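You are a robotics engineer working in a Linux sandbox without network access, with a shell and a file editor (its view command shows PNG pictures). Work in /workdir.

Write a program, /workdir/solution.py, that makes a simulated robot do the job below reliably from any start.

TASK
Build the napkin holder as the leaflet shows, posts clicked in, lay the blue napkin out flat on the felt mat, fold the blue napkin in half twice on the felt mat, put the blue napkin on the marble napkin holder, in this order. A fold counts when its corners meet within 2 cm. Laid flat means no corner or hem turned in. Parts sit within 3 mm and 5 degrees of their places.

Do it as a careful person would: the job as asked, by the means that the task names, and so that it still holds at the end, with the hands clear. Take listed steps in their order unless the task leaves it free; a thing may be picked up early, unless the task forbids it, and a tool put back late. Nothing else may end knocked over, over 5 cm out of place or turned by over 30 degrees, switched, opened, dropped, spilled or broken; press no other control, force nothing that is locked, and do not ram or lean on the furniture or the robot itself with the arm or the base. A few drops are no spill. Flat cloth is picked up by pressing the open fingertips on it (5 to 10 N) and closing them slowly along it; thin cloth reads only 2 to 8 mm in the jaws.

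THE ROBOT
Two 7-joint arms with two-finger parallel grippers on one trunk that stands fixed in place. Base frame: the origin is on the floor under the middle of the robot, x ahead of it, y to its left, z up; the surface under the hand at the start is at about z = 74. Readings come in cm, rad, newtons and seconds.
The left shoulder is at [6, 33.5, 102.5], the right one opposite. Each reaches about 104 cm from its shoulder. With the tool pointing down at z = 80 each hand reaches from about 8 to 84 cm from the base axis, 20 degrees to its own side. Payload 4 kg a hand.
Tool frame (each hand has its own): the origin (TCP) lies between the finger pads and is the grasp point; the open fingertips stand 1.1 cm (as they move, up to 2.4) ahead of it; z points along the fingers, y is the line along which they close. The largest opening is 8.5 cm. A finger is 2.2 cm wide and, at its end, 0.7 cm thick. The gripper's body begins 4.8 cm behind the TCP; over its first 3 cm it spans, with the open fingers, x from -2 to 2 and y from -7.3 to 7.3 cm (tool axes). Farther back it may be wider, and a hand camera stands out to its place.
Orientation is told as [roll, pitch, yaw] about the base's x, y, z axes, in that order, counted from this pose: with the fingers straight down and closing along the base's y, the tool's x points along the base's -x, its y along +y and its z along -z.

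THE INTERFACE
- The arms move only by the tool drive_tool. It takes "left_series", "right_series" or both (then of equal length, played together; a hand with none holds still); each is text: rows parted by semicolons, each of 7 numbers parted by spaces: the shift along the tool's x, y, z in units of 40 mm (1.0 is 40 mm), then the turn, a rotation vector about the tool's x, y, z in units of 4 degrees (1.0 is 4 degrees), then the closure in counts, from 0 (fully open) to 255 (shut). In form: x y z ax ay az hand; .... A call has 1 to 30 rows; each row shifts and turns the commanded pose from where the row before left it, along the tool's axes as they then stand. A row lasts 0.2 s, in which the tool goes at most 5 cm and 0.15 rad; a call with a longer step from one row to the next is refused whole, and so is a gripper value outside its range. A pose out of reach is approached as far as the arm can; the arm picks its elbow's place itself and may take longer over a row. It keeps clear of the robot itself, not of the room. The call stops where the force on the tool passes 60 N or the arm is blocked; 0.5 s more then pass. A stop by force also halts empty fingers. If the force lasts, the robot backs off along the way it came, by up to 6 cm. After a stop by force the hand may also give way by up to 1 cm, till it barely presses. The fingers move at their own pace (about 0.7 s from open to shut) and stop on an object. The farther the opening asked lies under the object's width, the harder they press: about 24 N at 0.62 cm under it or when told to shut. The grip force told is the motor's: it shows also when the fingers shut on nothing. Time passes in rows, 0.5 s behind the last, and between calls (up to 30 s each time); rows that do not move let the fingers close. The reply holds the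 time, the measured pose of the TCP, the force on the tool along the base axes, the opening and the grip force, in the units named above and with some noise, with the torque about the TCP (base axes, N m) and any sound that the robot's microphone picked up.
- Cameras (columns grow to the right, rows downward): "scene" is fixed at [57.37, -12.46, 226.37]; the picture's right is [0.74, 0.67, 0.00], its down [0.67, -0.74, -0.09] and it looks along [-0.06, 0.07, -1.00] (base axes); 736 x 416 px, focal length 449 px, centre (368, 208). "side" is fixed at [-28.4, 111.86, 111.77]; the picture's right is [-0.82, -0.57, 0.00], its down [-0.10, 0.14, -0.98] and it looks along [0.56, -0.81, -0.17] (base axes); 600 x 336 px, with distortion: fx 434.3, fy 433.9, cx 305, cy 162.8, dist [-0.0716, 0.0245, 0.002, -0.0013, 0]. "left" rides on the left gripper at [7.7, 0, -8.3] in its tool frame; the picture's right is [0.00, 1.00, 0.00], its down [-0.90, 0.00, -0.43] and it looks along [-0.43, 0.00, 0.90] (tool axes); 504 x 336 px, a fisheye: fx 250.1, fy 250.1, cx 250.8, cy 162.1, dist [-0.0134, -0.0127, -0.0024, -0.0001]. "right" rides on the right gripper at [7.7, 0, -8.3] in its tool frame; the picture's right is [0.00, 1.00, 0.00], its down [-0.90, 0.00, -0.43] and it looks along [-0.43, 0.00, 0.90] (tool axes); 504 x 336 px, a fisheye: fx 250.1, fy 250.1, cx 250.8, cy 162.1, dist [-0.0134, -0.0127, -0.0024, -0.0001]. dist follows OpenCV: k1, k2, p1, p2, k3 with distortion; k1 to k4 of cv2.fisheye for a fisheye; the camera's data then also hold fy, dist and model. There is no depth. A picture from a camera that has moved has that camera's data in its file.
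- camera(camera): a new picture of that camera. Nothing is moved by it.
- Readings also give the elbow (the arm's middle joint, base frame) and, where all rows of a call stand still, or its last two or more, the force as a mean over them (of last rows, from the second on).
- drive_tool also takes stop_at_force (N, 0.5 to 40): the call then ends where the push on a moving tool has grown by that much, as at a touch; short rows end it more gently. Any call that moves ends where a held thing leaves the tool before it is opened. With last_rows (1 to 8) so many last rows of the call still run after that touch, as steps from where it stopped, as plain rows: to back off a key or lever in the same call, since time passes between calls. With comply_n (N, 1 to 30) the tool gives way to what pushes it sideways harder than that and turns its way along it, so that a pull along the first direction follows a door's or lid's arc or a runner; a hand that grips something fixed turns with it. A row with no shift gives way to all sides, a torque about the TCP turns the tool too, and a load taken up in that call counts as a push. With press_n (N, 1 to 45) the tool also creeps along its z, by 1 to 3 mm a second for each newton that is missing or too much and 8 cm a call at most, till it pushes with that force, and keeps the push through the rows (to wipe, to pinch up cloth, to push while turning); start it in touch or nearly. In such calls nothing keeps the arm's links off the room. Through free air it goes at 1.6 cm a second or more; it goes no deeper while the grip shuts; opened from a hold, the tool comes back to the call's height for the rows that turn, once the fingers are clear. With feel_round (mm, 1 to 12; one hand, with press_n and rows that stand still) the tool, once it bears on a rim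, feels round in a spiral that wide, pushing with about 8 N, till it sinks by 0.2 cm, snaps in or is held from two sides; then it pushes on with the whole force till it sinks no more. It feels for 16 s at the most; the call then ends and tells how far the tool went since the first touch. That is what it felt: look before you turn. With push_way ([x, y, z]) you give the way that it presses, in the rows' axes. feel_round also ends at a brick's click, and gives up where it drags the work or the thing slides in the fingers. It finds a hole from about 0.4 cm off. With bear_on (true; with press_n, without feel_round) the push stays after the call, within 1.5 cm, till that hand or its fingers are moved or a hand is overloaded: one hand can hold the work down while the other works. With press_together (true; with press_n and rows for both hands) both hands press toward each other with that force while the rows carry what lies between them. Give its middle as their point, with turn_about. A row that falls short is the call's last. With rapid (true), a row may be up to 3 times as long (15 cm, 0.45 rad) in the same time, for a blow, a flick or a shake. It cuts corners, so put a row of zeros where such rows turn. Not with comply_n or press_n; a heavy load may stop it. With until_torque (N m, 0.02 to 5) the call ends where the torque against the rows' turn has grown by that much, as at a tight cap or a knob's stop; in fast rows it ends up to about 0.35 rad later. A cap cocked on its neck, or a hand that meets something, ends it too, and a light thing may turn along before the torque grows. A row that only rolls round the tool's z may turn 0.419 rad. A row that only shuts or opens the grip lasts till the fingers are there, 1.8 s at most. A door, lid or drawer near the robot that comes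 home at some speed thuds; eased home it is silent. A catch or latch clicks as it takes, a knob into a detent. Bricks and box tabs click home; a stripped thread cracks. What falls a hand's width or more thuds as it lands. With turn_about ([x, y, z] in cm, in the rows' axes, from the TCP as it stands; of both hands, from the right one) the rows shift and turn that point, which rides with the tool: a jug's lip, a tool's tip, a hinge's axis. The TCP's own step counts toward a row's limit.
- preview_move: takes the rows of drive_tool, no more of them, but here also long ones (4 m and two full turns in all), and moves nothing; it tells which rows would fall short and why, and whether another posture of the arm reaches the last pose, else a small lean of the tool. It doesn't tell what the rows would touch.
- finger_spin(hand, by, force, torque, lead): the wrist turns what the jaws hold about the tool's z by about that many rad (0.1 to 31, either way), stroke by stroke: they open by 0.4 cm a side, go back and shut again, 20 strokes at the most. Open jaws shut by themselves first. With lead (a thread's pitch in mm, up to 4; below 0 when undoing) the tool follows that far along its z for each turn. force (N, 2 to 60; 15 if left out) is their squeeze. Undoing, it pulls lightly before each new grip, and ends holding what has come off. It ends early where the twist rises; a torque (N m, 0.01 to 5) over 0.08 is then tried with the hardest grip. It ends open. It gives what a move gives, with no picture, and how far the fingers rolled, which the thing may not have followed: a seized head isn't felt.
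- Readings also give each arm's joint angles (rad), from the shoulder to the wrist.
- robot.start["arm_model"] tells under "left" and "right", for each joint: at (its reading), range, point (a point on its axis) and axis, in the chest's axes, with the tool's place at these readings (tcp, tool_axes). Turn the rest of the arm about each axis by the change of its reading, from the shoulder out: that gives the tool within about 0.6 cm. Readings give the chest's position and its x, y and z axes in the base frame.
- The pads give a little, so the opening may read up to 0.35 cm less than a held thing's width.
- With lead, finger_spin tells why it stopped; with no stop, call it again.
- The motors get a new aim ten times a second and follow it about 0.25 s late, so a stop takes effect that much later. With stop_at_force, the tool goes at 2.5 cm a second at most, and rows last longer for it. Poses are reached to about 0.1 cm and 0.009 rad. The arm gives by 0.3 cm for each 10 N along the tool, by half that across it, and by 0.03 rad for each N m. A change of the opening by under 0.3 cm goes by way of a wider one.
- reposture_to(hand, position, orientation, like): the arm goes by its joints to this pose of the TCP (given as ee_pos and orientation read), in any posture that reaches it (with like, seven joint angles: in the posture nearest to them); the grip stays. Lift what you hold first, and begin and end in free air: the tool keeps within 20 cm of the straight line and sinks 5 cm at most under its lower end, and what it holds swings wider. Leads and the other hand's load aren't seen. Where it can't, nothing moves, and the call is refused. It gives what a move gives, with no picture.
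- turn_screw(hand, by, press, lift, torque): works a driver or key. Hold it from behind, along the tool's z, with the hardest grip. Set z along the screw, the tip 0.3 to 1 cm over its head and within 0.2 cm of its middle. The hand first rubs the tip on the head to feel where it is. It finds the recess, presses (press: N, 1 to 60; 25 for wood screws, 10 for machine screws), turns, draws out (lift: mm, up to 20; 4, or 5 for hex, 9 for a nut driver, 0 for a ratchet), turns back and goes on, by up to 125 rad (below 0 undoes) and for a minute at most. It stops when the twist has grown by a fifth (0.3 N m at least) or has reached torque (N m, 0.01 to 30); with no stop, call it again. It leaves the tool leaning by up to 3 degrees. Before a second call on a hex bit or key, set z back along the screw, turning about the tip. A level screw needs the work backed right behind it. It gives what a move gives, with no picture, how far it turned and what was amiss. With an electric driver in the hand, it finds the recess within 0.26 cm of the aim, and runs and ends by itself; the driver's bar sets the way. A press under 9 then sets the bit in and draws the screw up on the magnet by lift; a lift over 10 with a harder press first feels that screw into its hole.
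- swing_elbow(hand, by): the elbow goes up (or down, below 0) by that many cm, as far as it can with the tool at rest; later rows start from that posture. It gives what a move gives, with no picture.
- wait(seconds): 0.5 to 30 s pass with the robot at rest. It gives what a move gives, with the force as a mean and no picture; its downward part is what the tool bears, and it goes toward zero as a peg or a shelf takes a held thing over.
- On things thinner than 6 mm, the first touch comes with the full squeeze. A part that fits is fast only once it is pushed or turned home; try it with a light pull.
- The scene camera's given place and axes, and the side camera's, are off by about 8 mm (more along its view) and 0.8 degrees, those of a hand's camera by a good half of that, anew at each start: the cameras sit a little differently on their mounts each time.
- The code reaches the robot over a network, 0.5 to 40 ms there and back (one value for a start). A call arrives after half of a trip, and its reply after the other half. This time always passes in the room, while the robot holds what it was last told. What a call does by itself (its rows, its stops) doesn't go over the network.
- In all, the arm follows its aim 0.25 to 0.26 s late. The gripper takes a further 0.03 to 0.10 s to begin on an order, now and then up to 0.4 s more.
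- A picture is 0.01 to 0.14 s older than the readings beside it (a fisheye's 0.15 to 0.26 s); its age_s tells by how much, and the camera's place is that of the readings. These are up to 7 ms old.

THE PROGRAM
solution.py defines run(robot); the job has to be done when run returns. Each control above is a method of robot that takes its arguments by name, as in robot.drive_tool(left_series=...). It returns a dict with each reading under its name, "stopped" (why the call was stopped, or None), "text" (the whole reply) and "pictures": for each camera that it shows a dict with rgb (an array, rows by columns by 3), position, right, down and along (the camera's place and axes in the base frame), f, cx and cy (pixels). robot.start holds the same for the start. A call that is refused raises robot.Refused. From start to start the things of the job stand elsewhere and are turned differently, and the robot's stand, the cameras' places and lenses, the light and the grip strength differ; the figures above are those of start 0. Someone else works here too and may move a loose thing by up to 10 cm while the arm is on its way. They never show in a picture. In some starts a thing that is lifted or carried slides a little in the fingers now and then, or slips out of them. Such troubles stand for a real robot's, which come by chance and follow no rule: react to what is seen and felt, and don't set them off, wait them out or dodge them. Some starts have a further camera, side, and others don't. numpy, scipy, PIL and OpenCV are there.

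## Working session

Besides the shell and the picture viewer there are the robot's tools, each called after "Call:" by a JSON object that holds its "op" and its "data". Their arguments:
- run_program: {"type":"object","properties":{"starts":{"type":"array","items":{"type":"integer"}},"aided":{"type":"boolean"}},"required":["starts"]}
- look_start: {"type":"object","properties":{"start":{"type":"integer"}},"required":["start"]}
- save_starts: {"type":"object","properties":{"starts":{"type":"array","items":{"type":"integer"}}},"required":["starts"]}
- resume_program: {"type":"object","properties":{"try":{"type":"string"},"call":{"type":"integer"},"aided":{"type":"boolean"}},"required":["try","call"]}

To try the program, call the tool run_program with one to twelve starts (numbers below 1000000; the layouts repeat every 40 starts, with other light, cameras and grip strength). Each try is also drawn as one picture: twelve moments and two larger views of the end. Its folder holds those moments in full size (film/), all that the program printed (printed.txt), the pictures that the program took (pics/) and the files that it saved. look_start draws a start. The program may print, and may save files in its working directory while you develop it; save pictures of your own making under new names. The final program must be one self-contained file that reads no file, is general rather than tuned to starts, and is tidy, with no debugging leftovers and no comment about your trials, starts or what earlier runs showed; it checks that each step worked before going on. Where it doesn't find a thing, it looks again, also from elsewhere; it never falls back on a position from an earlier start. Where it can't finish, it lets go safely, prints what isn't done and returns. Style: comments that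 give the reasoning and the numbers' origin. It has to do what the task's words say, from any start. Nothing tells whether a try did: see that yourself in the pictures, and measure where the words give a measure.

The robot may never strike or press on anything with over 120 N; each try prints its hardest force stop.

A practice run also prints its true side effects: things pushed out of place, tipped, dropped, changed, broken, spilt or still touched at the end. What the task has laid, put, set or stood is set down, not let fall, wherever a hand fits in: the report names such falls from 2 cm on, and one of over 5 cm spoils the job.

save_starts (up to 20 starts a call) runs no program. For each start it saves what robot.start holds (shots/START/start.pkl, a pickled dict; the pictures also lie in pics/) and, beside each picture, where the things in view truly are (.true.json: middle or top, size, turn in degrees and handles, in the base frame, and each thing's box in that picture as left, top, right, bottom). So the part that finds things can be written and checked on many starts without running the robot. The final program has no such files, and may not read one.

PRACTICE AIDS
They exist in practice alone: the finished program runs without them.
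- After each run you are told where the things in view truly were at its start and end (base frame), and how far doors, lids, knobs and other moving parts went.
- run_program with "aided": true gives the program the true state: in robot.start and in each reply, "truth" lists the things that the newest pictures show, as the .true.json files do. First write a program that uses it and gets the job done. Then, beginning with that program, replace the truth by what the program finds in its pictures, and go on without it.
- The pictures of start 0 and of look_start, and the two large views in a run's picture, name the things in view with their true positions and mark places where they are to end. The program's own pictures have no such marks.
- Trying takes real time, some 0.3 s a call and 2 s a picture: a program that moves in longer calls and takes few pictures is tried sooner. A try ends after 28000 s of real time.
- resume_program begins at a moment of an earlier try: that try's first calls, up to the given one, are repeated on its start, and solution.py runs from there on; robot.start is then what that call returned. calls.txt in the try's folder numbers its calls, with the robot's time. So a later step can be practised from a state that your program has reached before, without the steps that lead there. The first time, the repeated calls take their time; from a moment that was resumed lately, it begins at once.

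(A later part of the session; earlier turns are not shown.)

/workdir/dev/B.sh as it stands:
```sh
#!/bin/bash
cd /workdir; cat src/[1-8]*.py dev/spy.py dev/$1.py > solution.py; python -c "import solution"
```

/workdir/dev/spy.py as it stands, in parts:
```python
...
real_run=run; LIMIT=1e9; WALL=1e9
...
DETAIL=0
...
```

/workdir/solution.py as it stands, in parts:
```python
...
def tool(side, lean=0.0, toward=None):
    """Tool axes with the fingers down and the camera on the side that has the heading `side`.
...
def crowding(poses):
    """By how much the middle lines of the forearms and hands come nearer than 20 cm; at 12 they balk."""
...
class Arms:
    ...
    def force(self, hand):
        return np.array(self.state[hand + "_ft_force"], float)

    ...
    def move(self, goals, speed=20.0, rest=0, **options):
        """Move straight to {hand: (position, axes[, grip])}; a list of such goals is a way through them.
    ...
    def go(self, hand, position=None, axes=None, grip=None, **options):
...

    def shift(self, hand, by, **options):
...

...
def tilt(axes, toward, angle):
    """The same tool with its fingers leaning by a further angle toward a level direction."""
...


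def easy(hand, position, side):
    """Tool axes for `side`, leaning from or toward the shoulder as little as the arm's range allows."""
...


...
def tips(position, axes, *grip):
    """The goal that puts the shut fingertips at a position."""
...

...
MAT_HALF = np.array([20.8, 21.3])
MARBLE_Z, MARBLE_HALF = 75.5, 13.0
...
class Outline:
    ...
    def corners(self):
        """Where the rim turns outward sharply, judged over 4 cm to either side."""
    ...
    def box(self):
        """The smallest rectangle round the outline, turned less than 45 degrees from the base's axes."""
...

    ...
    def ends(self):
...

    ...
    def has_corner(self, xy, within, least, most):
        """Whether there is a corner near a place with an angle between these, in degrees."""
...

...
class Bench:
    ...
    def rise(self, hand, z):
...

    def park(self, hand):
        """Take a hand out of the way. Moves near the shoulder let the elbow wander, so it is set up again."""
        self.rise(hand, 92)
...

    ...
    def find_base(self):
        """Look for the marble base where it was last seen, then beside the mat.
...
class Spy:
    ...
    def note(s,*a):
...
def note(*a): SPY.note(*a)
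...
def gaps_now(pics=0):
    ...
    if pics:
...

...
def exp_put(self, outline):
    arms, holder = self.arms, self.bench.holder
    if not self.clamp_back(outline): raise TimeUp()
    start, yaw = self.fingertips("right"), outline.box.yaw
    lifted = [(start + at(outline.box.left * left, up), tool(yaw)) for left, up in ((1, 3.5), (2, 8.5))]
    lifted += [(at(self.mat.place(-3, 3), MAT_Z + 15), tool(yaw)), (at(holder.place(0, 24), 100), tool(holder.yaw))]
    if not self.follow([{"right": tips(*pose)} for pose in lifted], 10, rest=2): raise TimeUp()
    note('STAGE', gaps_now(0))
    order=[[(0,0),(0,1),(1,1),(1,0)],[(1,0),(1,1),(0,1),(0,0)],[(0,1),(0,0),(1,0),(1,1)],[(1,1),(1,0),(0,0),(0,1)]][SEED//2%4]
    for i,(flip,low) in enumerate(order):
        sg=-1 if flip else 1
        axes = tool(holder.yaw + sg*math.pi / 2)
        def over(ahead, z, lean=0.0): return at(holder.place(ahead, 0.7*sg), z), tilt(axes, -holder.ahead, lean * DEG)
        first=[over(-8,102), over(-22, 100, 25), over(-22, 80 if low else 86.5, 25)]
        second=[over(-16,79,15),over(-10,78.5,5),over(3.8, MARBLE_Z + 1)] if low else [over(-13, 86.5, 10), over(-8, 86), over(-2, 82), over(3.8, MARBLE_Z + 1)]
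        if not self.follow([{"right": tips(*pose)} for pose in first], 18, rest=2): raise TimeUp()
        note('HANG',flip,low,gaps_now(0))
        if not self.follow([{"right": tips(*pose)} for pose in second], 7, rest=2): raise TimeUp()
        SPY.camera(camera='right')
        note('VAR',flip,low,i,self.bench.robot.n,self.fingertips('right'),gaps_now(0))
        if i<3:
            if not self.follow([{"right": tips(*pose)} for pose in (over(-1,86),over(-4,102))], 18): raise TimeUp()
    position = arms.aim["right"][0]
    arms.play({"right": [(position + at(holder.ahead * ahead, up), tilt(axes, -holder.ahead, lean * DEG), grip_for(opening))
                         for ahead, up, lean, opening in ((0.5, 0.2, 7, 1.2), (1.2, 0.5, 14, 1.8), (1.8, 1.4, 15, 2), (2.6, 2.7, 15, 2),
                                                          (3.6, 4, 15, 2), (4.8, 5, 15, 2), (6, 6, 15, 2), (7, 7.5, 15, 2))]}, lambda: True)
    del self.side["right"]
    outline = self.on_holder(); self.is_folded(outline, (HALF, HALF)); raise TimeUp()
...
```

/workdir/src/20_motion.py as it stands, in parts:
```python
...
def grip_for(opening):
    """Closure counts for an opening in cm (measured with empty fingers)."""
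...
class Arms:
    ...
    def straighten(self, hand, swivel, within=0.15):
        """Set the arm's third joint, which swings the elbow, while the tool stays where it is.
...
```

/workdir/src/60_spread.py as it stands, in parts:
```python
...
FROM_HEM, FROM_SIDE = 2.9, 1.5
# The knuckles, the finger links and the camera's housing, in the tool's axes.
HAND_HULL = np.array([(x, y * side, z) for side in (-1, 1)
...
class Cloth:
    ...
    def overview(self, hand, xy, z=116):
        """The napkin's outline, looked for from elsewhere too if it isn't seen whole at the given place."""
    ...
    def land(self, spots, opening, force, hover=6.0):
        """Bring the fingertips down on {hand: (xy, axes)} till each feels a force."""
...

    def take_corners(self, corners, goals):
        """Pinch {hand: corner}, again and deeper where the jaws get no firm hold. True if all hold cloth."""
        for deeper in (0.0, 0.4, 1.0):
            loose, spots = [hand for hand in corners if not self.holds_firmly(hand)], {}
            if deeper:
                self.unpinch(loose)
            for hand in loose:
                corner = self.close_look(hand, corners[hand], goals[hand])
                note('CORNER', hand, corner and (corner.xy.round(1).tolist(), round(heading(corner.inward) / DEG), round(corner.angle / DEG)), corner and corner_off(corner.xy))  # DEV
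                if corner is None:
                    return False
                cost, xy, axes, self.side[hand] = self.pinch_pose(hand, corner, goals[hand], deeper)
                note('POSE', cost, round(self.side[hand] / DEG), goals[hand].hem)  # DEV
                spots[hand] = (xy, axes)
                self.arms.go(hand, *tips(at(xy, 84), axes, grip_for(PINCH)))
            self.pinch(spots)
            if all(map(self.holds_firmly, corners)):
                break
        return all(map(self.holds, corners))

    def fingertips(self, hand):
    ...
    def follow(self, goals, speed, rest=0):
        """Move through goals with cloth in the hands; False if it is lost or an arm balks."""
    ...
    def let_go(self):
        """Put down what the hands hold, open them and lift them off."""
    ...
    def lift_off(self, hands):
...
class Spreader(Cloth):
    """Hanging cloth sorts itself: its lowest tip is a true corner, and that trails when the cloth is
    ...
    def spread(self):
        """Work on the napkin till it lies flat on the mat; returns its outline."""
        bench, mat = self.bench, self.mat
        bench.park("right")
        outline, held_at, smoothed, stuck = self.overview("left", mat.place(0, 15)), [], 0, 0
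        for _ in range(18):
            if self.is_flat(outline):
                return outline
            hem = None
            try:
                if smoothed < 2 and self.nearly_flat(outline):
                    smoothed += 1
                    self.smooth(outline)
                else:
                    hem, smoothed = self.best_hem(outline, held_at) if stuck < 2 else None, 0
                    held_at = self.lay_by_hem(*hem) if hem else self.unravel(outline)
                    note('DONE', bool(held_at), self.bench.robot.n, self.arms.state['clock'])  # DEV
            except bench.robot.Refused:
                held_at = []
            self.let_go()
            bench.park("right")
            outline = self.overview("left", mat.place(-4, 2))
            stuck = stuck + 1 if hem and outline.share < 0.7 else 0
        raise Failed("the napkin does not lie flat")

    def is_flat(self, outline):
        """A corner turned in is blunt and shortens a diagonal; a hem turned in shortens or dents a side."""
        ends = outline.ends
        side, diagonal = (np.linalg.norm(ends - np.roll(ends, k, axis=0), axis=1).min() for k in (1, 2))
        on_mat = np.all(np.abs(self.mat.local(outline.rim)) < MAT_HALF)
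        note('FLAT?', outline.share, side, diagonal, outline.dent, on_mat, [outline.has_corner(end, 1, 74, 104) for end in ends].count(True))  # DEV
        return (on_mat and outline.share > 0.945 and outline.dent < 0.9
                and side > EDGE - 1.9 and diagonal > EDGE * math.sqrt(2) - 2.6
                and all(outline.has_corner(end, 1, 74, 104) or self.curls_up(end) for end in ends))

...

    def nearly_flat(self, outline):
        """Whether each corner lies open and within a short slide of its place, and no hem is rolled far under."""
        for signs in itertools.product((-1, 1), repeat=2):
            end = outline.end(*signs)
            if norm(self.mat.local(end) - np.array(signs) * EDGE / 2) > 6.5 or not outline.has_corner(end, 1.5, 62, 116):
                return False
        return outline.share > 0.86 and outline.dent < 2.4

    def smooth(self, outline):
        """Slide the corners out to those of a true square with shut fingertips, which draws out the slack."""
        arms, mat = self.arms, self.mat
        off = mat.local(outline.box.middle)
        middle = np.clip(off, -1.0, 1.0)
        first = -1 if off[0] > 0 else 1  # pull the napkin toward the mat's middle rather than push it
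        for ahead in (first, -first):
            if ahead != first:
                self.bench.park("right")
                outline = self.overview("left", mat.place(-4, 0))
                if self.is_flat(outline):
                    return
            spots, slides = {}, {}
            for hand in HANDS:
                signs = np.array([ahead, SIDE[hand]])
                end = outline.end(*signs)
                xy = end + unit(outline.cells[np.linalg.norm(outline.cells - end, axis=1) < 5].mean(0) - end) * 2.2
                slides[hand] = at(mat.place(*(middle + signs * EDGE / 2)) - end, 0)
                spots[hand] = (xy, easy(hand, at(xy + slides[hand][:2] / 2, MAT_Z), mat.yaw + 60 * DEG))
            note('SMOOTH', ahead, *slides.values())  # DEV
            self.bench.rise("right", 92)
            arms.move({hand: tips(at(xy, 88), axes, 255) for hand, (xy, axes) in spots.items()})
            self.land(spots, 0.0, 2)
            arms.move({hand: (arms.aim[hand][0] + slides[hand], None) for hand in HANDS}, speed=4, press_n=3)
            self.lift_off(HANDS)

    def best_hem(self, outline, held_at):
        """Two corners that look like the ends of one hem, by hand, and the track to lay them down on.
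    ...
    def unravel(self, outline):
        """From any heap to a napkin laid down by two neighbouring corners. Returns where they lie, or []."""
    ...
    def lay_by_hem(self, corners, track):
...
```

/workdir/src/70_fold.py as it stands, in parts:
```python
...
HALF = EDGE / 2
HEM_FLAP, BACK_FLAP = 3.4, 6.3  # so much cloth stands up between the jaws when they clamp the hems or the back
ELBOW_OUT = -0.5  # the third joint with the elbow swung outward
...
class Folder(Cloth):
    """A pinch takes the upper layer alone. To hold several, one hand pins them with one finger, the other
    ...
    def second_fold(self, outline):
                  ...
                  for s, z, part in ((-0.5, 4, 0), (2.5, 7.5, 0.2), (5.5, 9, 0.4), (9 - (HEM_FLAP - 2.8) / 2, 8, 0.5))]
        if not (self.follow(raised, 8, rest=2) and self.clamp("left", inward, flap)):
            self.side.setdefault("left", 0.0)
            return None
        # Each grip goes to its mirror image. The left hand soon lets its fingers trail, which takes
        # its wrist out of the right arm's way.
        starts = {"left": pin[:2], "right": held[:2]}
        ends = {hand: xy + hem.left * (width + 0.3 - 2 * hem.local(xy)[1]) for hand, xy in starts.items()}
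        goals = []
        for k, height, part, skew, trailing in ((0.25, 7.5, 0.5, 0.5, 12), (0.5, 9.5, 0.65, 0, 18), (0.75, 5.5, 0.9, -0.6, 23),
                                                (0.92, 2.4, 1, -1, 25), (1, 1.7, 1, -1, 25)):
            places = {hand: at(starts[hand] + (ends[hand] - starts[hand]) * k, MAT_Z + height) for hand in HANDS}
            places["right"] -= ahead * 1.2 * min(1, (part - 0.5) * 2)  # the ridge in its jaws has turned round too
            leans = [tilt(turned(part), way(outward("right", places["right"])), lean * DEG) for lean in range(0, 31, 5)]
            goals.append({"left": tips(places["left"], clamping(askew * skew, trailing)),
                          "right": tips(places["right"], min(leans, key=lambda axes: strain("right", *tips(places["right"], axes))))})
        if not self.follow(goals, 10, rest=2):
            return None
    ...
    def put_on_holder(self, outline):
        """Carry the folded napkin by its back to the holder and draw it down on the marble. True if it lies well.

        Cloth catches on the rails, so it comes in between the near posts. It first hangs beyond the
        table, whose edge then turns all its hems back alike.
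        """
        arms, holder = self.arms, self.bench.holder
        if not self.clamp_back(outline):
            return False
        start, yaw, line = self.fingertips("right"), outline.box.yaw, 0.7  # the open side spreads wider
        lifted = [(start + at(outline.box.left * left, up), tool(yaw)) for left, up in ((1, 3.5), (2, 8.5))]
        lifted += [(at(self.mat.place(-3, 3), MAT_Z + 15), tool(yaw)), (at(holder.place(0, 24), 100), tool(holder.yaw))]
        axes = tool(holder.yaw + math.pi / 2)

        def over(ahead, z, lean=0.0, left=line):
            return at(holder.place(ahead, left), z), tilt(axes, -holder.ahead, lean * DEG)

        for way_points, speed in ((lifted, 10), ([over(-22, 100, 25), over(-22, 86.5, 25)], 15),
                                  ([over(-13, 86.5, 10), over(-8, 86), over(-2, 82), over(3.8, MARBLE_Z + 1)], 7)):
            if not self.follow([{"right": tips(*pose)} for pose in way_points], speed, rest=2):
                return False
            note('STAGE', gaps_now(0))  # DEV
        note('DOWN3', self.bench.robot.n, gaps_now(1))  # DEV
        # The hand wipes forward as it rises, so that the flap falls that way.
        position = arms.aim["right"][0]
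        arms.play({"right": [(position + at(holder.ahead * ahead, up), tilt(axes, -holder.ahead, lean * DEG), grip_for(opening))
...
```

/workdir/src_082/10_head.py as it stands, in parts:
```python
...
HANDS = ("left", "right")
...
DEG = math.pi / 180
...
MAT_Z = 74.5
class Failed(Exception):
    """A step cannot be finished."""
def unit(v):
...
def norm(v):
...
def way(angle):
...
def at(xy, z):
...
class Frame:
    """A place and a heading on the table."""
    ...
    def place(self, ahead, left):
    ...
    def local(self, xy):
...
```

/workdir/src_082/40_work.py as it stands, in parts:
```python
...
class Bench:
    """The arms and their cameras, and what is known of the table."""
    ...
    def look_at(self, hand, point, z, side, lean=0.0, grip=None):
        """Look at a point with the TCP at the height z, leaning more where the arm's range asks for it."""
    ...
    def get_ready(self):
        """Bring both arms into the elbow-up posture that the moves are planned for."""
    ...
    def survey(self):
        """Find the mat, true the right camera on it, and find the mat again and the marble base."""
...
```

```bash
cd /workdir; cp -r src src_084; python - <<'E'
import re
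def sub(f,a,b,n=1):
    s=open(f).read(); assert s.count(a)>=1,(f,a); open(f,'w').write(s.replace(a,b,n))
F='src/60_spread.py'
sub(F,'''    def take_corners(self, corners, goals):''','''    def wipe(self, hand, spots, end):
        """One hand holds the napkin down while the other wipes it taut, from its place in {hand: (xy, axes)} to `end`.

        Shut fingertips drag the upper layer till its slack is gone, then slide over it and lay its edge flat.
        """
        arms, other = self.arms, HANDS[hand == "left"]
        self.land({other: spots[other]}, 0.0, 2, hover=4)
        arms.go(other, rest=3, press_n=9, bear_on=True)
        self.land({hand: spots[hand]}, 0.0, 1.5, hover=4)
        arms.shift(hand, at(end - spots[hand][0], 0), speed=4, press_n=WIPE_N)
        note('WIPED', arms.force(hand), arms.force(other), gaps_now(0))  # DEV
        self.lift_off(HANDS)

    def take_corners(self, corners, goals):''')
sub(F,'''# The knuckles, the finger''','''WIPE_N = 2.0
# The knuckles, the finger''')
s=open(F).read()
a=s.index('        outline, held_at, smoothed, stuck = self.overview("left", mat.place(0, 15))'); b=s.index('    def is_flat(self, outline):')
s=s[:a]+'''        outline, held_at = self.overview("left", mat.place(0, 15)), []
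        wiped = smoothed = stuck = 0
        for _ in range(30):
            if self.is_flat(outline):
                return outline
            ears, before, hem = self.dog_ears(outline, held_at), outline.share, None
            try:
                if ears and wiped < 2:
                    wiped += 1
                    self.wipe_out(outline, ears[wiped % len(ears)])
                elif smoothed < 2 and self.nearly_flat(outline):
                    smoothed += 1
                    self.smooth(outline)
                else:
                    hem = self.best_hem(outline, held_at) if stuck < 4 else None
                    wiped, smoothed, stuck = 0, 0, stuck if hem else 0
                    held_at = self.lay_by_hem(*hem) if hem else self.unravel(outline)
                    note('DONE', bool(held_at), self.bench.robot.n, self.arms.state['clock'])  # DEV
            except bench.robot.Refused:
                held_at = []
            self.let_go()
            bench.park("right")
            outline = self.overview("left", mat.place(-4, 2))
            if hem:  # laying it down by hems gets four goes, fewer if they make it worse; then it is hung up anew
                stuck += 2 if outline.share < max(0.7, before - 0.05) else 1
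        raise Failed("the napkin does not lie flat")

'''+s[b:]
s=s.replace('''    def nearly_flat(self, outline):''','''    def dog_ears(self, outline, held_at):
        """The blunt corners of a napkin that is open otherwise, as their signs along and across it.

        Those just held are left out: they tend to be tucked under, and fall open when they trail.
        """
        ears = []
        for signs in itertools.product((-1, 1), repeat=2):
            end = outline.end(*signs)
            if (not outline.has_corner(end, 1, 74, 104) and all(norm(end - xy) > 9 for xy in held_at)
                    and np.all(np.abs(self.mat.local(end)) < MAT_HALF)):
                ears.append(signs)
        return ears if outline.share > 0.88 and outline.dent < 2.4 else []

    def wipe_out(self, outline, signs):
        """Wipe from the napkin's middle over one corner."""
        hand, other = HANDS[::signs[1]]
        corner = outline.box.place(*(outline.size * signs / 2))
        anchor = outline.box.place(-2, -3 * signs[1])
        start = corner + unit(anchor - corner) * 9
        spots = {name: (xy, easy(name, at(xy, MAT_Z), self.mat.yaw + 60 * DEG)) for name, xy in ((hand, start), (other, anchor))}
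        note('EAR', signs, self.bench.robot.n, crowding({name: tips(at(xy, MAT_Z), axes) for name, (xy, axes) in spots.items()}))  # DEV
        self.bench.rise("right", 92)
        self.arms.move({name: tips(at(xy, 88), axes, 255) for name, (xy, axes) in spots.items()})
        self.wipe(hand, spots, corner)

    def nearly_flat(self, outline):''')
open(F,'w').write(s)

F='src/70_fold.py'
sub(F,'HEM_FLAP, BACK_FLAP = 3.4, 6.3','HEM_FLAP, BACK_FLAP = 4.8, 6.3')
sub(F,'''        goals = []
        for k, height''','''        ends["left"] = ends["left"] - hem.ahead * 0.4  # the flap falls a little ahead of the jaws
        goals = []
        for k, height''')
sub(F,'''        self.bench.park("right")
        self.bench.find_base()
        outline = self.overview("left", hem.place(7''','''        note('OFF2', gaps_now(0))  # DEV
        # The jaws leave the upper layer slack, so it is wiped from the back toward the corners.
        self.wipe("left", {"right": (hem.place(2.2, width / 2 + 2.4), tilt(tool(hem.yaw - math.pi / 2), hem.left, 15 * DEG)),
                           "left": (hem.place(1.9, width - 6.5), tilt(tool(hem.yaw), -hem.left, 15 * DEG))},
                  hem.place(1.5, width + 1.5))
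        self.bench.park("right")
        self.bench.find_base()
        outline = self.overview("left", hem.place(7''')
s=open(F).read()
a=s.index('        start, yaw, line = self.fingertips("right")'); b=s.index('            if not self.follow([{"right": tips(*pose)} for pose in way_points]')
s=s[:a]+'''        start, yaw = self.fingertips("right"), outline.box.yaw
        lifted = [(start + at(outline.box.left * left, up), tool(yaw)) for left, up in ((1, 3.5), (2, 8.5))]
        lifted += [(at(self.mat.place(-3, 3), MAT_Z + 15), tool(yaw)), (at(holder.place(0, 24), 100), tool(holder.yaw))]
        axes = tool(holder.yaw - math.pi / 2)  # turned this way, the layer that lay on top is drawn over the table

        def over(ahead, z, lean=0.0):
            """The line runs 7 mm right of the middle, as the side with the hems spreads wider."""
            return at(holder.place(ahead, -0.7), z), tilt(axes, -holder.ahead, lean * DEG)

        for way_points, speed in ((lifted, 10), ([over(-8, 102), over(-22, 100, 25), over(-22, 80, 25)], 18),
                                  ([over(-16, 79, 15), over(-10, 78.5, 5), over(3.8, MARBLE_Z + 1)], 7)):
'''+s[b:]
open(F,'w').write(s)
E
cat src/10_head.py; cat dev/m2.py dev/R.sh dev/sum.py; cat > dev/F.sh <<'E'
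#!/bin/bash
cd /workdir; cat src/[1-8]*.py | grep -v '# DEV$' > solution.py; python -c "import solution" && grep -n -E "note\(|sys\.|keep\[|truth|gaps_now|napkin\(\)" solution.py; wc -l solution.py
E
chmod +x dev/F.sh
```

```text
"""Build the napkin holder, lay the napkin flat, fold it twice and put it on the holder.

Lengths are in cm and angles in rad, in the robot's base frame, unless a name says otherwise.
"""
import itertools
import math
import re
from collections import namedtuple
from functools import cached_property

import cv2
import numpy as np
from scipy import ndimage
from scipy.optimize import least_squares, minimize
from scipy.spatial.transform import Rotation

HANDS = ("left", "right")
UP = np.array([0.0, 0.0, 1.0])
DEG = math.pi / 180

TABLE_Z = 74.0
MAT_Z = 74.5


class Failed(Exception):
    """A step cannot be finished."""


def unit(v):
    v = np.asarray(v, float)
    return v / max(np.linalg.norm(v), 1e-9)


def norm(v):
    return float(np.linalg.norm(v))


def wrap(angle, period=2 * math.pi):
    return (angle + period / 2) % period - period / 2


def heading(v):
    return math.atan2(v[1], v[0])


def way(angle):
    return np.array([math.cos(angle), math.sin(angle)])


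def left_of(v):
    return np.array([-v[1], v[0]])


def at(xy, z):
    return np.array([xy[0], xy[1], z], float)


def turn(vector):
    return Rotation.from_rotvec(vector).as_matrix()


def turn_between(a, b):
    """The rotation vector, in base axes, that takes orientation a to b."""
    return Rotation.from_matrix(b @ a.T).as_rotvec()


class Frame:
    """A place and a heading on the table."""

    def __init__(self, middle, yaw=0.0):
        self.middle, self.yaw = np.array(middle[:2], float), yaw
        self.ahead, self.left = way(yaw), left_of(way(yaw))

    def place(self, ahead, left):
        return self.middle + self.ahead * ahead + self.left * left

    def local(self, xy):
        return (np.asarray(xy)[..., :2] - self.middle) @ np.array([self.ahead, self.left]).T


LIMIT=1100; DETAIL=1
def main(robot): real_run(robot); note('END',robot.n)
#!/bin/bash
# R.sh RUN MAIN: build for resuming RUN (restores calibration, mat and holder)
cd /workdir; python - "$1" <<'P' > tmp/keep.py
import sys,pickle,re,glob,numpy as np,os
d='runs/'+sys.argv[1]; s=d.split('start')[-1]
k=pickle.load(open(d+'/pics.pkl','rb'))[-1]['keep']
L=open(d+'/log.txt').read()
def fr(n):
    m=re.findall(r'## %s (\[.*?\]) (\S+)'%n,L)[-1]; return 'Frame(%s,%s*DEG)'%m
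print('def restore(robot):\n    b=Bench(robot); b.mat=%s; b.holder=%s'%(fr('MAT'),fr('HOLDER')))
print("    note('MAT',b.mat.middle,b.mat.yaw/DEG); note('HOLDER',b.holder.middle,b.holder.yaw/DEG)")
for h in k: print('    b.mount[%r],b.balance[%r]=robot.keep[%r]=np.array(%s),np.array(%s)'%(h,h,h,k[h][0].tolist(),np.array(k[h][1],float).tolist()))
print('    return b')
P
cat src/[1-8]*.py dev/spy.py tmp/keep.py dev/$2.py > solution.py; python -c "import solution"
import sys,re,glob
for d in sorted(glob.glob('runs/%s_start*'%sys.argv[1]),key=lambda d:int(d.split('start')[-1])):
    out=[]; clock=0
    for l in open(d+'/log.txt'):
        m=re.match(r'\d+ ([\d.]+) \((\d+)\)',l)
        if m: clock,real=float(m[1]),m[2]
        w=l.split()
        if not l.startswith('## '): continue
        if w[1] in('BUILT','FLAT','END','TIMEUP'): out.append('%s@%d'%(w[1],clock))
        elif w[1]=='SINGLE': out.append('s')
        elif w[1]=='APEX': out.append('A')
        elif w[1]=='VARIANT': out.append('v'+w[2])
        elif w[1]=='SMOOTH': out.append('sm')
        elif w[1]=='CURL': out.append('curl'+re.search(r'\] (\[.*?\]|None) T',l)[1])
        elif w[1]=='FLAT?': out.append('(%s d%s)'%(w[2][1:],w[5][:3]) if float(w[2])>0.75 else '.')
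        elif w[1]=='FOLDED?':
            g=re.search(r'gaps(\[.*\])',l); g=eval(g[1]) if g else [0]*6; m=re.search(r'\[(.*?)\] (\S+) (\S+) (\d+)',l); big=eval(m[1])[1]>30
            out.append('F%d[%s a%s d%s e%s gap %.1f]'%(2-big,m[1],m[2],m[3],m[4],g[1] if big else g[-1]))
        elif w[1] in('REFUSED','Traceback'): out.append(w[1])
    print(d.split('start')[-1],' '.join(out),'real',real)
```

```bash
cd /workdir; grep -c "def wipe" src/60_spread.py; grep -n "HEM_FLAP, \|OFF2\|math.pi / 2)  # turned" src/70_fold.py; cat > dev/m18.py <<'E'

LIMIT=400; DETAIL=0
def main(robot):
    b=Bench(robot); b.get_ready(); b.survey(); b.park('right')
    f=Folder(b); mat=b.mat
    hem=Frame(mat.place(max(60-mat.middle[0],1.5)-17.5,1.5-18.3),mat.yaw); width=36.6
    b.arms.straighten('right',ELBOW_OUT)
    b.arms.move({'left':tips(at(hem.place(2.4,width),MAT_Z+9),tilt(tool(hem.yaw-25*DEG,20*DEG),-hem.left,25*DEG),grip_for(2)),
                 'right':tips(at(hem.place(18,width-2),MAT_Z+9),tilt(tool(hem.yaw-math.pi/2),way(0.7),20*DEG),grip_for(2))})
    note('GO')
    f.wipe("left", {"right": (hem.place(2.2, width / 2 + 2.4), tilt(tool(hem.yaw - math.pi / 2), hem.left, 15 * DEG)),
                           "left": (hem.place(1.9, width - 6.5), tilt(tool(hem.yaw), -hem.left, 15 * DEG))},
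                  hem.place(1.5, width + 1.5))
    b.park('right')
    s=Spreader(b)
    class O: box=mat; size=np.array([36.6,36.6])
    for signs in itertools.product((-1,1),repeat=2):
        b.look_at('left',at(mat.place(-4,2),MAT_Z),116,mat.yaw,20*DEG,0)
        s.wipe_out(O,signs); b.park('right')
E
dev/B.sh m18
```

```text
2
8:HEM_FLAP, BACK_FLAP = 4.8, 6.3  # so much cloth stands up between the jaws when they clamp the hems or the back
145:        note('DOWN2', self.bench.robot.n, HEM_FLAP, askew / DEG, gaps_now(1))  # DEV
148:        note('OFF2', gaps_now(0))  # DEV
196:        axes = tool(holder.yaw - math.pi / 2)  # turned this way, the layer that lay on top is drawn over the table
```

Call:
{"op": "run_program", "data": {"starts": [1,3,12,2], "aided": true}}

```text
start 1: the program ran to its end; ended at 166 s after 101 calls; force stops 0; side effects: none; picture: runs/085_start1/film.png
truly, at the start (base frame, cm): brass rail middle [63.0, -22.7, 75.0], turned -171.0 degrees; brass rail middle [56.7, -2.1, 75.0], turned -150.0 degrees; brass post middle [78.1, -34.2, 78.3], turned 89.0 degrees; brass post middle [78.0, -39.7, 78.3], turned 89.0 degrees; brass post middle [77.9, -45.2, 78.3], turned 89.0 degrees; brass post middle [77.9, -50.7, 78.3], turned 89.0 degrees; blue napkin middle [71.1, 32.0, 75.9], its own corners [[64.8, 30.7, 74.3], [72.5, 20.6, 74.2], [68.6, 38.1, 77.1], [67.8, 43.5, 74.1]], 19% lying open; felt mat top [62.8, -3.0, 74.5], turned -90.0 degrees; marble napkin holder top [58.5, -40.0, 75.5], turned -90.0 degrees; napkin holder middle [58.5, -40.0, 75.4], turned -90.0 degrees; post block middle [78.0, -42.4, 74.8], turned -1.0 degrees; napkin holder leaflet middle [92.9, -33.1, 87.3], turned -93.0 degrees
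truly, at the end (base frame, cm): brass rail middle [63.0, -22.7, 75.0], turned -171.0 degrees; brass rail middle [56.7, -2.1, 75.0], turned -150.0 degrees; brass post middle [78.1, -34.2, 78.3], turned 89.0 degrees; brass post middle [78.0, -39.7, 78.3], turned 89.0 degrees; brass post middle [77.9, -45.2, 78.3], turned 89.0 degrees; brass post middle [77.9, -50.7, 78.3], turned 89.0 degrees; blue napkin middle [71.1, 32.0, 75.9], its own corners [[64.8, 30.7, 74.3], [72.5, 20.6, 74.2], [68.6, 38.1, 77.1], [67.8, 43.5, 74.1]], 19% lying open; felt mat top [62.8, -3.0, 74.5], turned -90.0 degrees; marble napkin holder top [58.5, -40.0, 75.5], turned -90.0 degrees; napkin holder middle [58.5, -40.0, 75.4], turned -90.0 degrees

start 3: the program ran to its end; ended at 159 s after 101 calls; force stops 0; side effects: none; picture: runs/085_start3/film.png
truly, at the start (base frame, cm): brass rail middle [42.4, 4.8, 75.0], turned 21.0 degrees; brass rail middle [46.8, -6.3, 75.0], turned 9.0 degrees; brass post middle [65.0, -24.4, 78.3], turned 93.0 degrees; brass post middle [65.2, -29.9, 78.3], turned 93.0 degrees; brass post middle [65.4, -35.4, 78.3], turned 93.0 degrees; brass post middle [65.7, -40.9, 78.3], turned 93.0 degrees; blue napkin middle [44.2, 38.3, 76.4], its own corners [[38.2, 38.1, 74.5], [45.7, 27.9, 74.2], [41.2, 33.4, 80.0], [39.7, 52.3, 74.1]], 17% lying open; felt mat top [47.8, 2.0, 74.5], turned -90.0 degrees; marble napkin holder top [43.5, -35.0, 75.5], turned -90.0 degrees; napkin holder middle [43.5, -35.0, 75.4], turned -90.0 degrees; post block middle [65.3, -32.6, 74.8], turned 3.0 degrees; napkin holder leaflet middle [79.1, -31.0, 87.3], turned -90.0 degrees
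truly, at the end (base frame, cm): brass rail middle [42.5, 4.9, 75.0], turned 21.0 degrees; brass rail middle [46.8, -6.3, 75.0], turned 9.0 degrees; brass post middle [65.0, -24.4, 78.3], turned 93.0 degrees; brass post middle [65.2, -29.9, 78.3], turned 93.0 degrees; brass post middle [65.4, -35.4, 78.3], turned 93.0 degrees; brass post middle [65.7, -40.9, 78.3], turned 93.0 degrees; blue napkin middle [44.2, 38.3, 76.4], its own corners [[38.2, 38.1, 74.5], [45.7, 27.9, 74.2], [41.2, 33.4, 80.0], [39.7, 52.3, 74.1]], 17% lying open; felt mat top [47.8, 2.0, 74.5], turned -90.0 degrees; marble napkin holder top [43.5, -35.0, 75.5], turned -90.0 degrees; napkin holder middle [43.5, -35.0, 75.4], turned -90.0 degrees

start 12: the program ran to its end; ended at 170 s after 101 calls; force stops 0; side effects: none; picture: runs/085_start12/film.png
truly, at the start (base frame, cm): brass rail middle [67.1, -19.4, 75.0], turned -1.0 degrees; brass rail middle [63.9, -8.0, 75.0], turned -8.0 degrees; brass post middle [76.7, -32.1, 78.3], turned 95.0 degrees; brass post middle [77.2, -37.6, 78.3], turned 95.0 degrees; brass post middle [77.7, -43.1, 78.3], turned 95.0 degrees; brass post middle [78.1, -48.5, 78.3], turned 95.0 degrees; blue napkin middle [67.6, 29.9, 75.9], its own corners [[59.8, 29.9, 74.3], [66.8, 19.0, 74.2], [68.4, 38.5, 76.7], [65.8, 42.3, 74.1]], 20% lying open; felt mat top [62.8, -8.0, 74.5], turned -90.0 degrees; marble napkin holder top [58.5, -45.0, 75.5], turned -90.0 degrees; napkin holder middle [58.5, -45.0, 75.4], turned -90.0 degrees
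truly, at the end (base frame, cm): brass rail middle [67.3, -19.5, 75.0], turned -1.0 degrees; brass rail middle [63.9, -8.0, 75.0], turned -8.0 degrees; brass post middle [76.7, -32.1, 78.3], turned 95.0 degrees; brass post middle [77.2, -37.6, 78.3], turned 95.0 degrees; brass post middle [77.7, -43.1, 78.3], turned 95.0 degrees; brass post middle [78.1, -48.5, 78.3], turned 95.0 degrees; blue napkin middle [67.6, 29.9, 75.9], its own corners [[59.8, 29.9, 74.3], [66.8, 19.0, 74.2], [68.4, 38.5, 76.7], [65.8, 42.3, 74.1]], 20% lying open; felt mat top [62.8, -8.0, 74.5], turned -90.0 degrees; marble napkin holder top [58.5, -45.0, 75.5], turned -90.0 degrees; napkin holder middle [58.5, -45.0, 75.4], turned -90.0 degrees

start 2: the program ran to its end; ended at 173 s after 101 calls; force stops 0; side effects: none; picture: runs/085_start2/film.png
truly, at the start (base frame, cm): brass rail middle [61.9, -22.0, 75.0], turned -1.0 degrees; brass rail middle [65.7, -9.9, 75.0], turned 15.0 degrees; brass post middle [76.2, -34.3, 78.3], turned 98.0 degrees; brass post middle [77.0, -39.7, 78.3], turned 98.0 degrees; brass post middle [77.8, -45.2, 78.3], turned 98.0 degrees; brass post middle [78.6, -50.6, 78.3], turned 98.0 degrees; blue napkin middle [65.0, 31.7, 76.0], its own corners [[57.5, 31.9, 74.7], [65.1, 20.7, 74.2], [60.7, 31.5, 79.2], [61.9, 46.1, 74.1]], 18% lying open; felt mat top [62.8, -3.0, 74.5], turned -90.0 degrees; marble napkin holder top [58.5, -40.0, 75.5], turned -90.0 degrees; napkin holder middle [58.5, -40.0, 75.4], turned -90.0 degrees; post block middle [77.4, -42.4, 74.8], turned 8.0 degrees
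truly, at the end (base frame, cm): brass rail middle [61.9, -22.0, 75.0], turned -1.0 degrees; brass rail middle [65.7, -9.9, 75.0], turned 15.0 degrees; brass post middle [76.2, -34.3, 78.3], turned 98.0 degrees; brass post middle [77.0, -39.7, 78.3], turned 98.0 degrees; brass post middle [77.8, -45.2, 78.3], turned 98.0 degrees; brass post middle [78.6, -50.6, 78.3], turned 98.0 degrees; blue napkin middle [65.0, 31.7, 76.0], its own corners [[57.5, 31.9, 74.7], [65.1, 20.7, 74.2], [60.7, 31.5, 79.2], [61.9, 46.1, 74.1]], 18% lying open; felt mat top [62.8, -3.0, 74.5], turned -90.0 degrees; marble napkin holder top [58.5, -40.0, 75.5], turned -90.0 degrees; napkin holder middle [58.5, -40.0, 75.4], turned -90.0 degrees
```

```bash
cd /workdir; awk '/## GO/{f=1} f' runs/085_start12/log.txt | head -14 | cut -c1-220; grep -h -E "WIPED|EAR|REFUSED|Traceback|reach|blocked|short" runs/085_start*/log.txt | cut -c1-200 | head -50; cat > dev/m2.py <<'E'

LIMIT=1300; WALL=2500; DETAIL=1
def main(robot): real_run(robot); note('END',robot.n)
E
dev/B.sh m2
```

```text
## GO
30 51.9 (43) drive  | R [49.16, -4.58, 80.8] [0.0, -14.9, 90.2] F[-0.2, 0.6, 0.1] o0.00/16 e-27,134 q-0.3,-0.1,0.6,-2.0 
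31 52.8 (44) drive  | R [49.23, -4.68, 78.44] [0.0, -14.9, 90.2] F[0.1, -0.9, 0.1] o0.00/16 e-27,133 q-0.3,-0.1,0.5,-2.0 
32 54.3 (44) drive {'stop_at_force': 2} | R [49.25, -4.69, 77.08] [0.0, -14.8, 90.2] F[-0.4, -0.6, 0.2] o0.00/16 e-26,132 q-0.3,-0.1,0.5,-2.0 stopped in row 4 (right hand): FORCE
33 55.6 (45) drive {'press_n': 9, 'bear_on': True} | R [49.25, -4.68, 77.07] [0.0, -14.7, 90.2] F[-2.2, -4.3, 9.6] o0.00/16 e-26,132 q-0.3,-0.1,0.5,-2.0 
34 57.5 (47) drive  | L [49.05, 5.96, 80.87] [15.0, 0.3, -180.0] F[0.5, 0.2, 0.6] o0.00/16 e17,134 q0.4,-0.8,0.7,0.2 
35 58.4 (48) drive  | L [49.03, 6.0, 78.44] [15.0, 0.3, 179.9] F[-0.9, 0.1, -0.2] o0.00/16 e16,133 q0.3,-0.8,0.7,0.2 
36 59.9 (49) drive {'stop_at_force': 1.5} | L [49.03, 6.0, 76.89] [15.0, 0.3, 180.0] F[-0.4, 1.5, 1.0] o0.00/16 e16,132 q0.3,-0.8,0.7,0.3 stopped in row 5 (left hand): FORCE
37 62.7 (52) drive {'press_n': 2.0} | L [48.7, 13.4, 76.91] [15.6, 0.5, 179.8] F[0.6, -6.8, 8.0] o0.00/16 e21,134 q0.3,-0.8,0.6,0.5 
## WIPED [0.6, -6.8, 8.0] [-3.1, -2.7, 8.9] 
38 63.8 (53) drive  | L [48.55, 13.88, 83.4] [15.1, 0.1, -179.9] F[-0.9, 0.4, 0.1] o0.00/16 e22,137 q0.4,-0.7,0.8,0.3 | R [49.21, -4.53, 83.68] [-0.1, -14.8, 90.2] F[1.1, -0.3, 0.2] o0.00/16 e-27,135 q-0.3,-0.1,0.7,-2.0 
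39 65.0 (54) drive  | R [49.09, -4.69, 92.04] [-0.2, -14.9, 90.2] F[-0.5, 0.6, -0.5] o0.00/16 e-28,138 q-0.3,-0.1,0.9,-2.0 
40 67.2 (55) repos  | R [49.03, -4.69, 91.99] [-0.2, -15.1, 90.2] F[-0.9, 0.4, -1.1] o0.00/16 e-22,139 q0.2,-0.5,0.9,-1.7 
41 70.1 (57) drive  | R [30.2, -33.92, 104.28] [0.3, 0.2, -179.7] F[0.3, 0.9, -0.3] o8.53/0 e-35,144 q0.3,0.0,1.3,-0.0 
## WIPED [0.2, -6.8, 8.5] [-2.7, -3.1, 7.6] 
## EAR (-1, -1) 44 2.18
## WIPED [-0.2, 2.2, 1.8] [-4.5, 1.8, 9.0] 
## EAR (-1, 1) 59 2.24
## WIPED [1.9, -0.6, 2.5] [-3.6, -2.2, 9.6] 
## EAR (1, -1) 74 1.69
## WIPED [-1.0, 0.1, 2.4] [-1.8, 1.8, 9.1] 
## EAR (1, 1) 89 1.37
## WIPED [-1.4, 0.0, 1.7] [-3.3, -2.4, 7.9] 
## WIPED [0.6, -6.8, 8.0] [-3.1, -2.7, 8.9] 
## EAR (-1, -1) 44 2.18
## WIPED [-0.5, -0.3, 0.0] [-4.8, 1.2, 9.2] 
## EAR (-1, 1) 59 2.55
## WIPED [-0.5, -0.3, 0.8] [-4.0, -2.2, 10.3] 
## EAR (1, -1) 74 2.44
## WIPED [-0.2, 0.6, 0.5] [-3.2, 3.5, 9.7] 
## EAR (1, 1) 89 0.80
## WIPED [-1.1, -0.7, 2.0] [-2.8, -1.4, 7.5] 
## WIPED [0.8, -6.5, 8.9] [-1.7, -3.3, 8.8] 
## EAR (-1, -1) 44 2.18
## WIPED [1.1, 2.7, 2.3] [-1.8, 1.0, 8.5] 
## EAR (-1, 1) 59 2.36
## WIPED [0.7, -1.2, 3.1] [-4.3, -2.6, 10.5] 
## EAR (1, -1) 74 1.89
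## WIPED [-1.2, 0.2, 1.6] [-4.2, 1.8, 8.8] 
## EAR (1, 1) 89 1.08
## WIPED [0.9, -0.4, 1.3] [-3.5, -2.2, 10.1] 
## WIPED [1.1, -5.9, 7.7] [-1.1, -3.4, 7.8] 
## EAR (-1, -1) 44 2.18
## WIPED [-0.3, 0.1, -0.4] [-2.1, 1.9, 8.0] 
## EAR (-1, 1) 59 2.18
## WIPED [0.8, -2.5, 3.4] [-2.1, -0.3, 9.0] 
## EAR (1, -1) 74 0.28
## WIPED [-0.8, 0.5, 2.2] [-2.9, 1.9, 9.8] 
## EAR (1, 1) 89 0.48
## WIPED [-1.2, -1.2, 2.5] [-2.1, -0.3, 9.4] 
```

```bash
cd /workdir; python - <<'E'
F='src/70_fold.py'; s=open(F).read()
s=s.replace('''tilt(tool(hem.yaw - math.pi / 2), hem.left, 15 * DEG)),
                           "left": (hem.place(1.9, width - 6.5), tilt(tool(hem.yaw), -hem.left, 15 * DEG))},
                  hem.place(1.5, width + 1.5))''','''tilt(tool(hem.yaw - math.pi / 2), hem.left, 20 * DEG)),
                           "left": (hem.place(1.9, width - 6.5), tool(hem.yaw))}, hem.place(1.5, width + 1.5))''')
open(F,'w').write(s)
F='src/60_spread.py'; s=open(F).read()
s=s.replace('''        Shut fingertips drag the upper layer till its slack is gone, then slide over it and lay its edge flat.
''','''        Shut fingertips drag the upper layer till its slack is gone, then slide over it and lay its edge flat.
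        The push is kept along the fingers, so they should stand square to the stroke.
''')
open(F,'w').write(s)
E
grep -n "20 \* DEG))," src/70_fold.py | head; dev/B.sh m2
```

```text
150:        self.wipe("left", {"right": (hem.place(2.2, width / 2 + 2.4), tilt(tool(hem.yaw - math.pi / 2), hem.left, 20 * DEG)),
```

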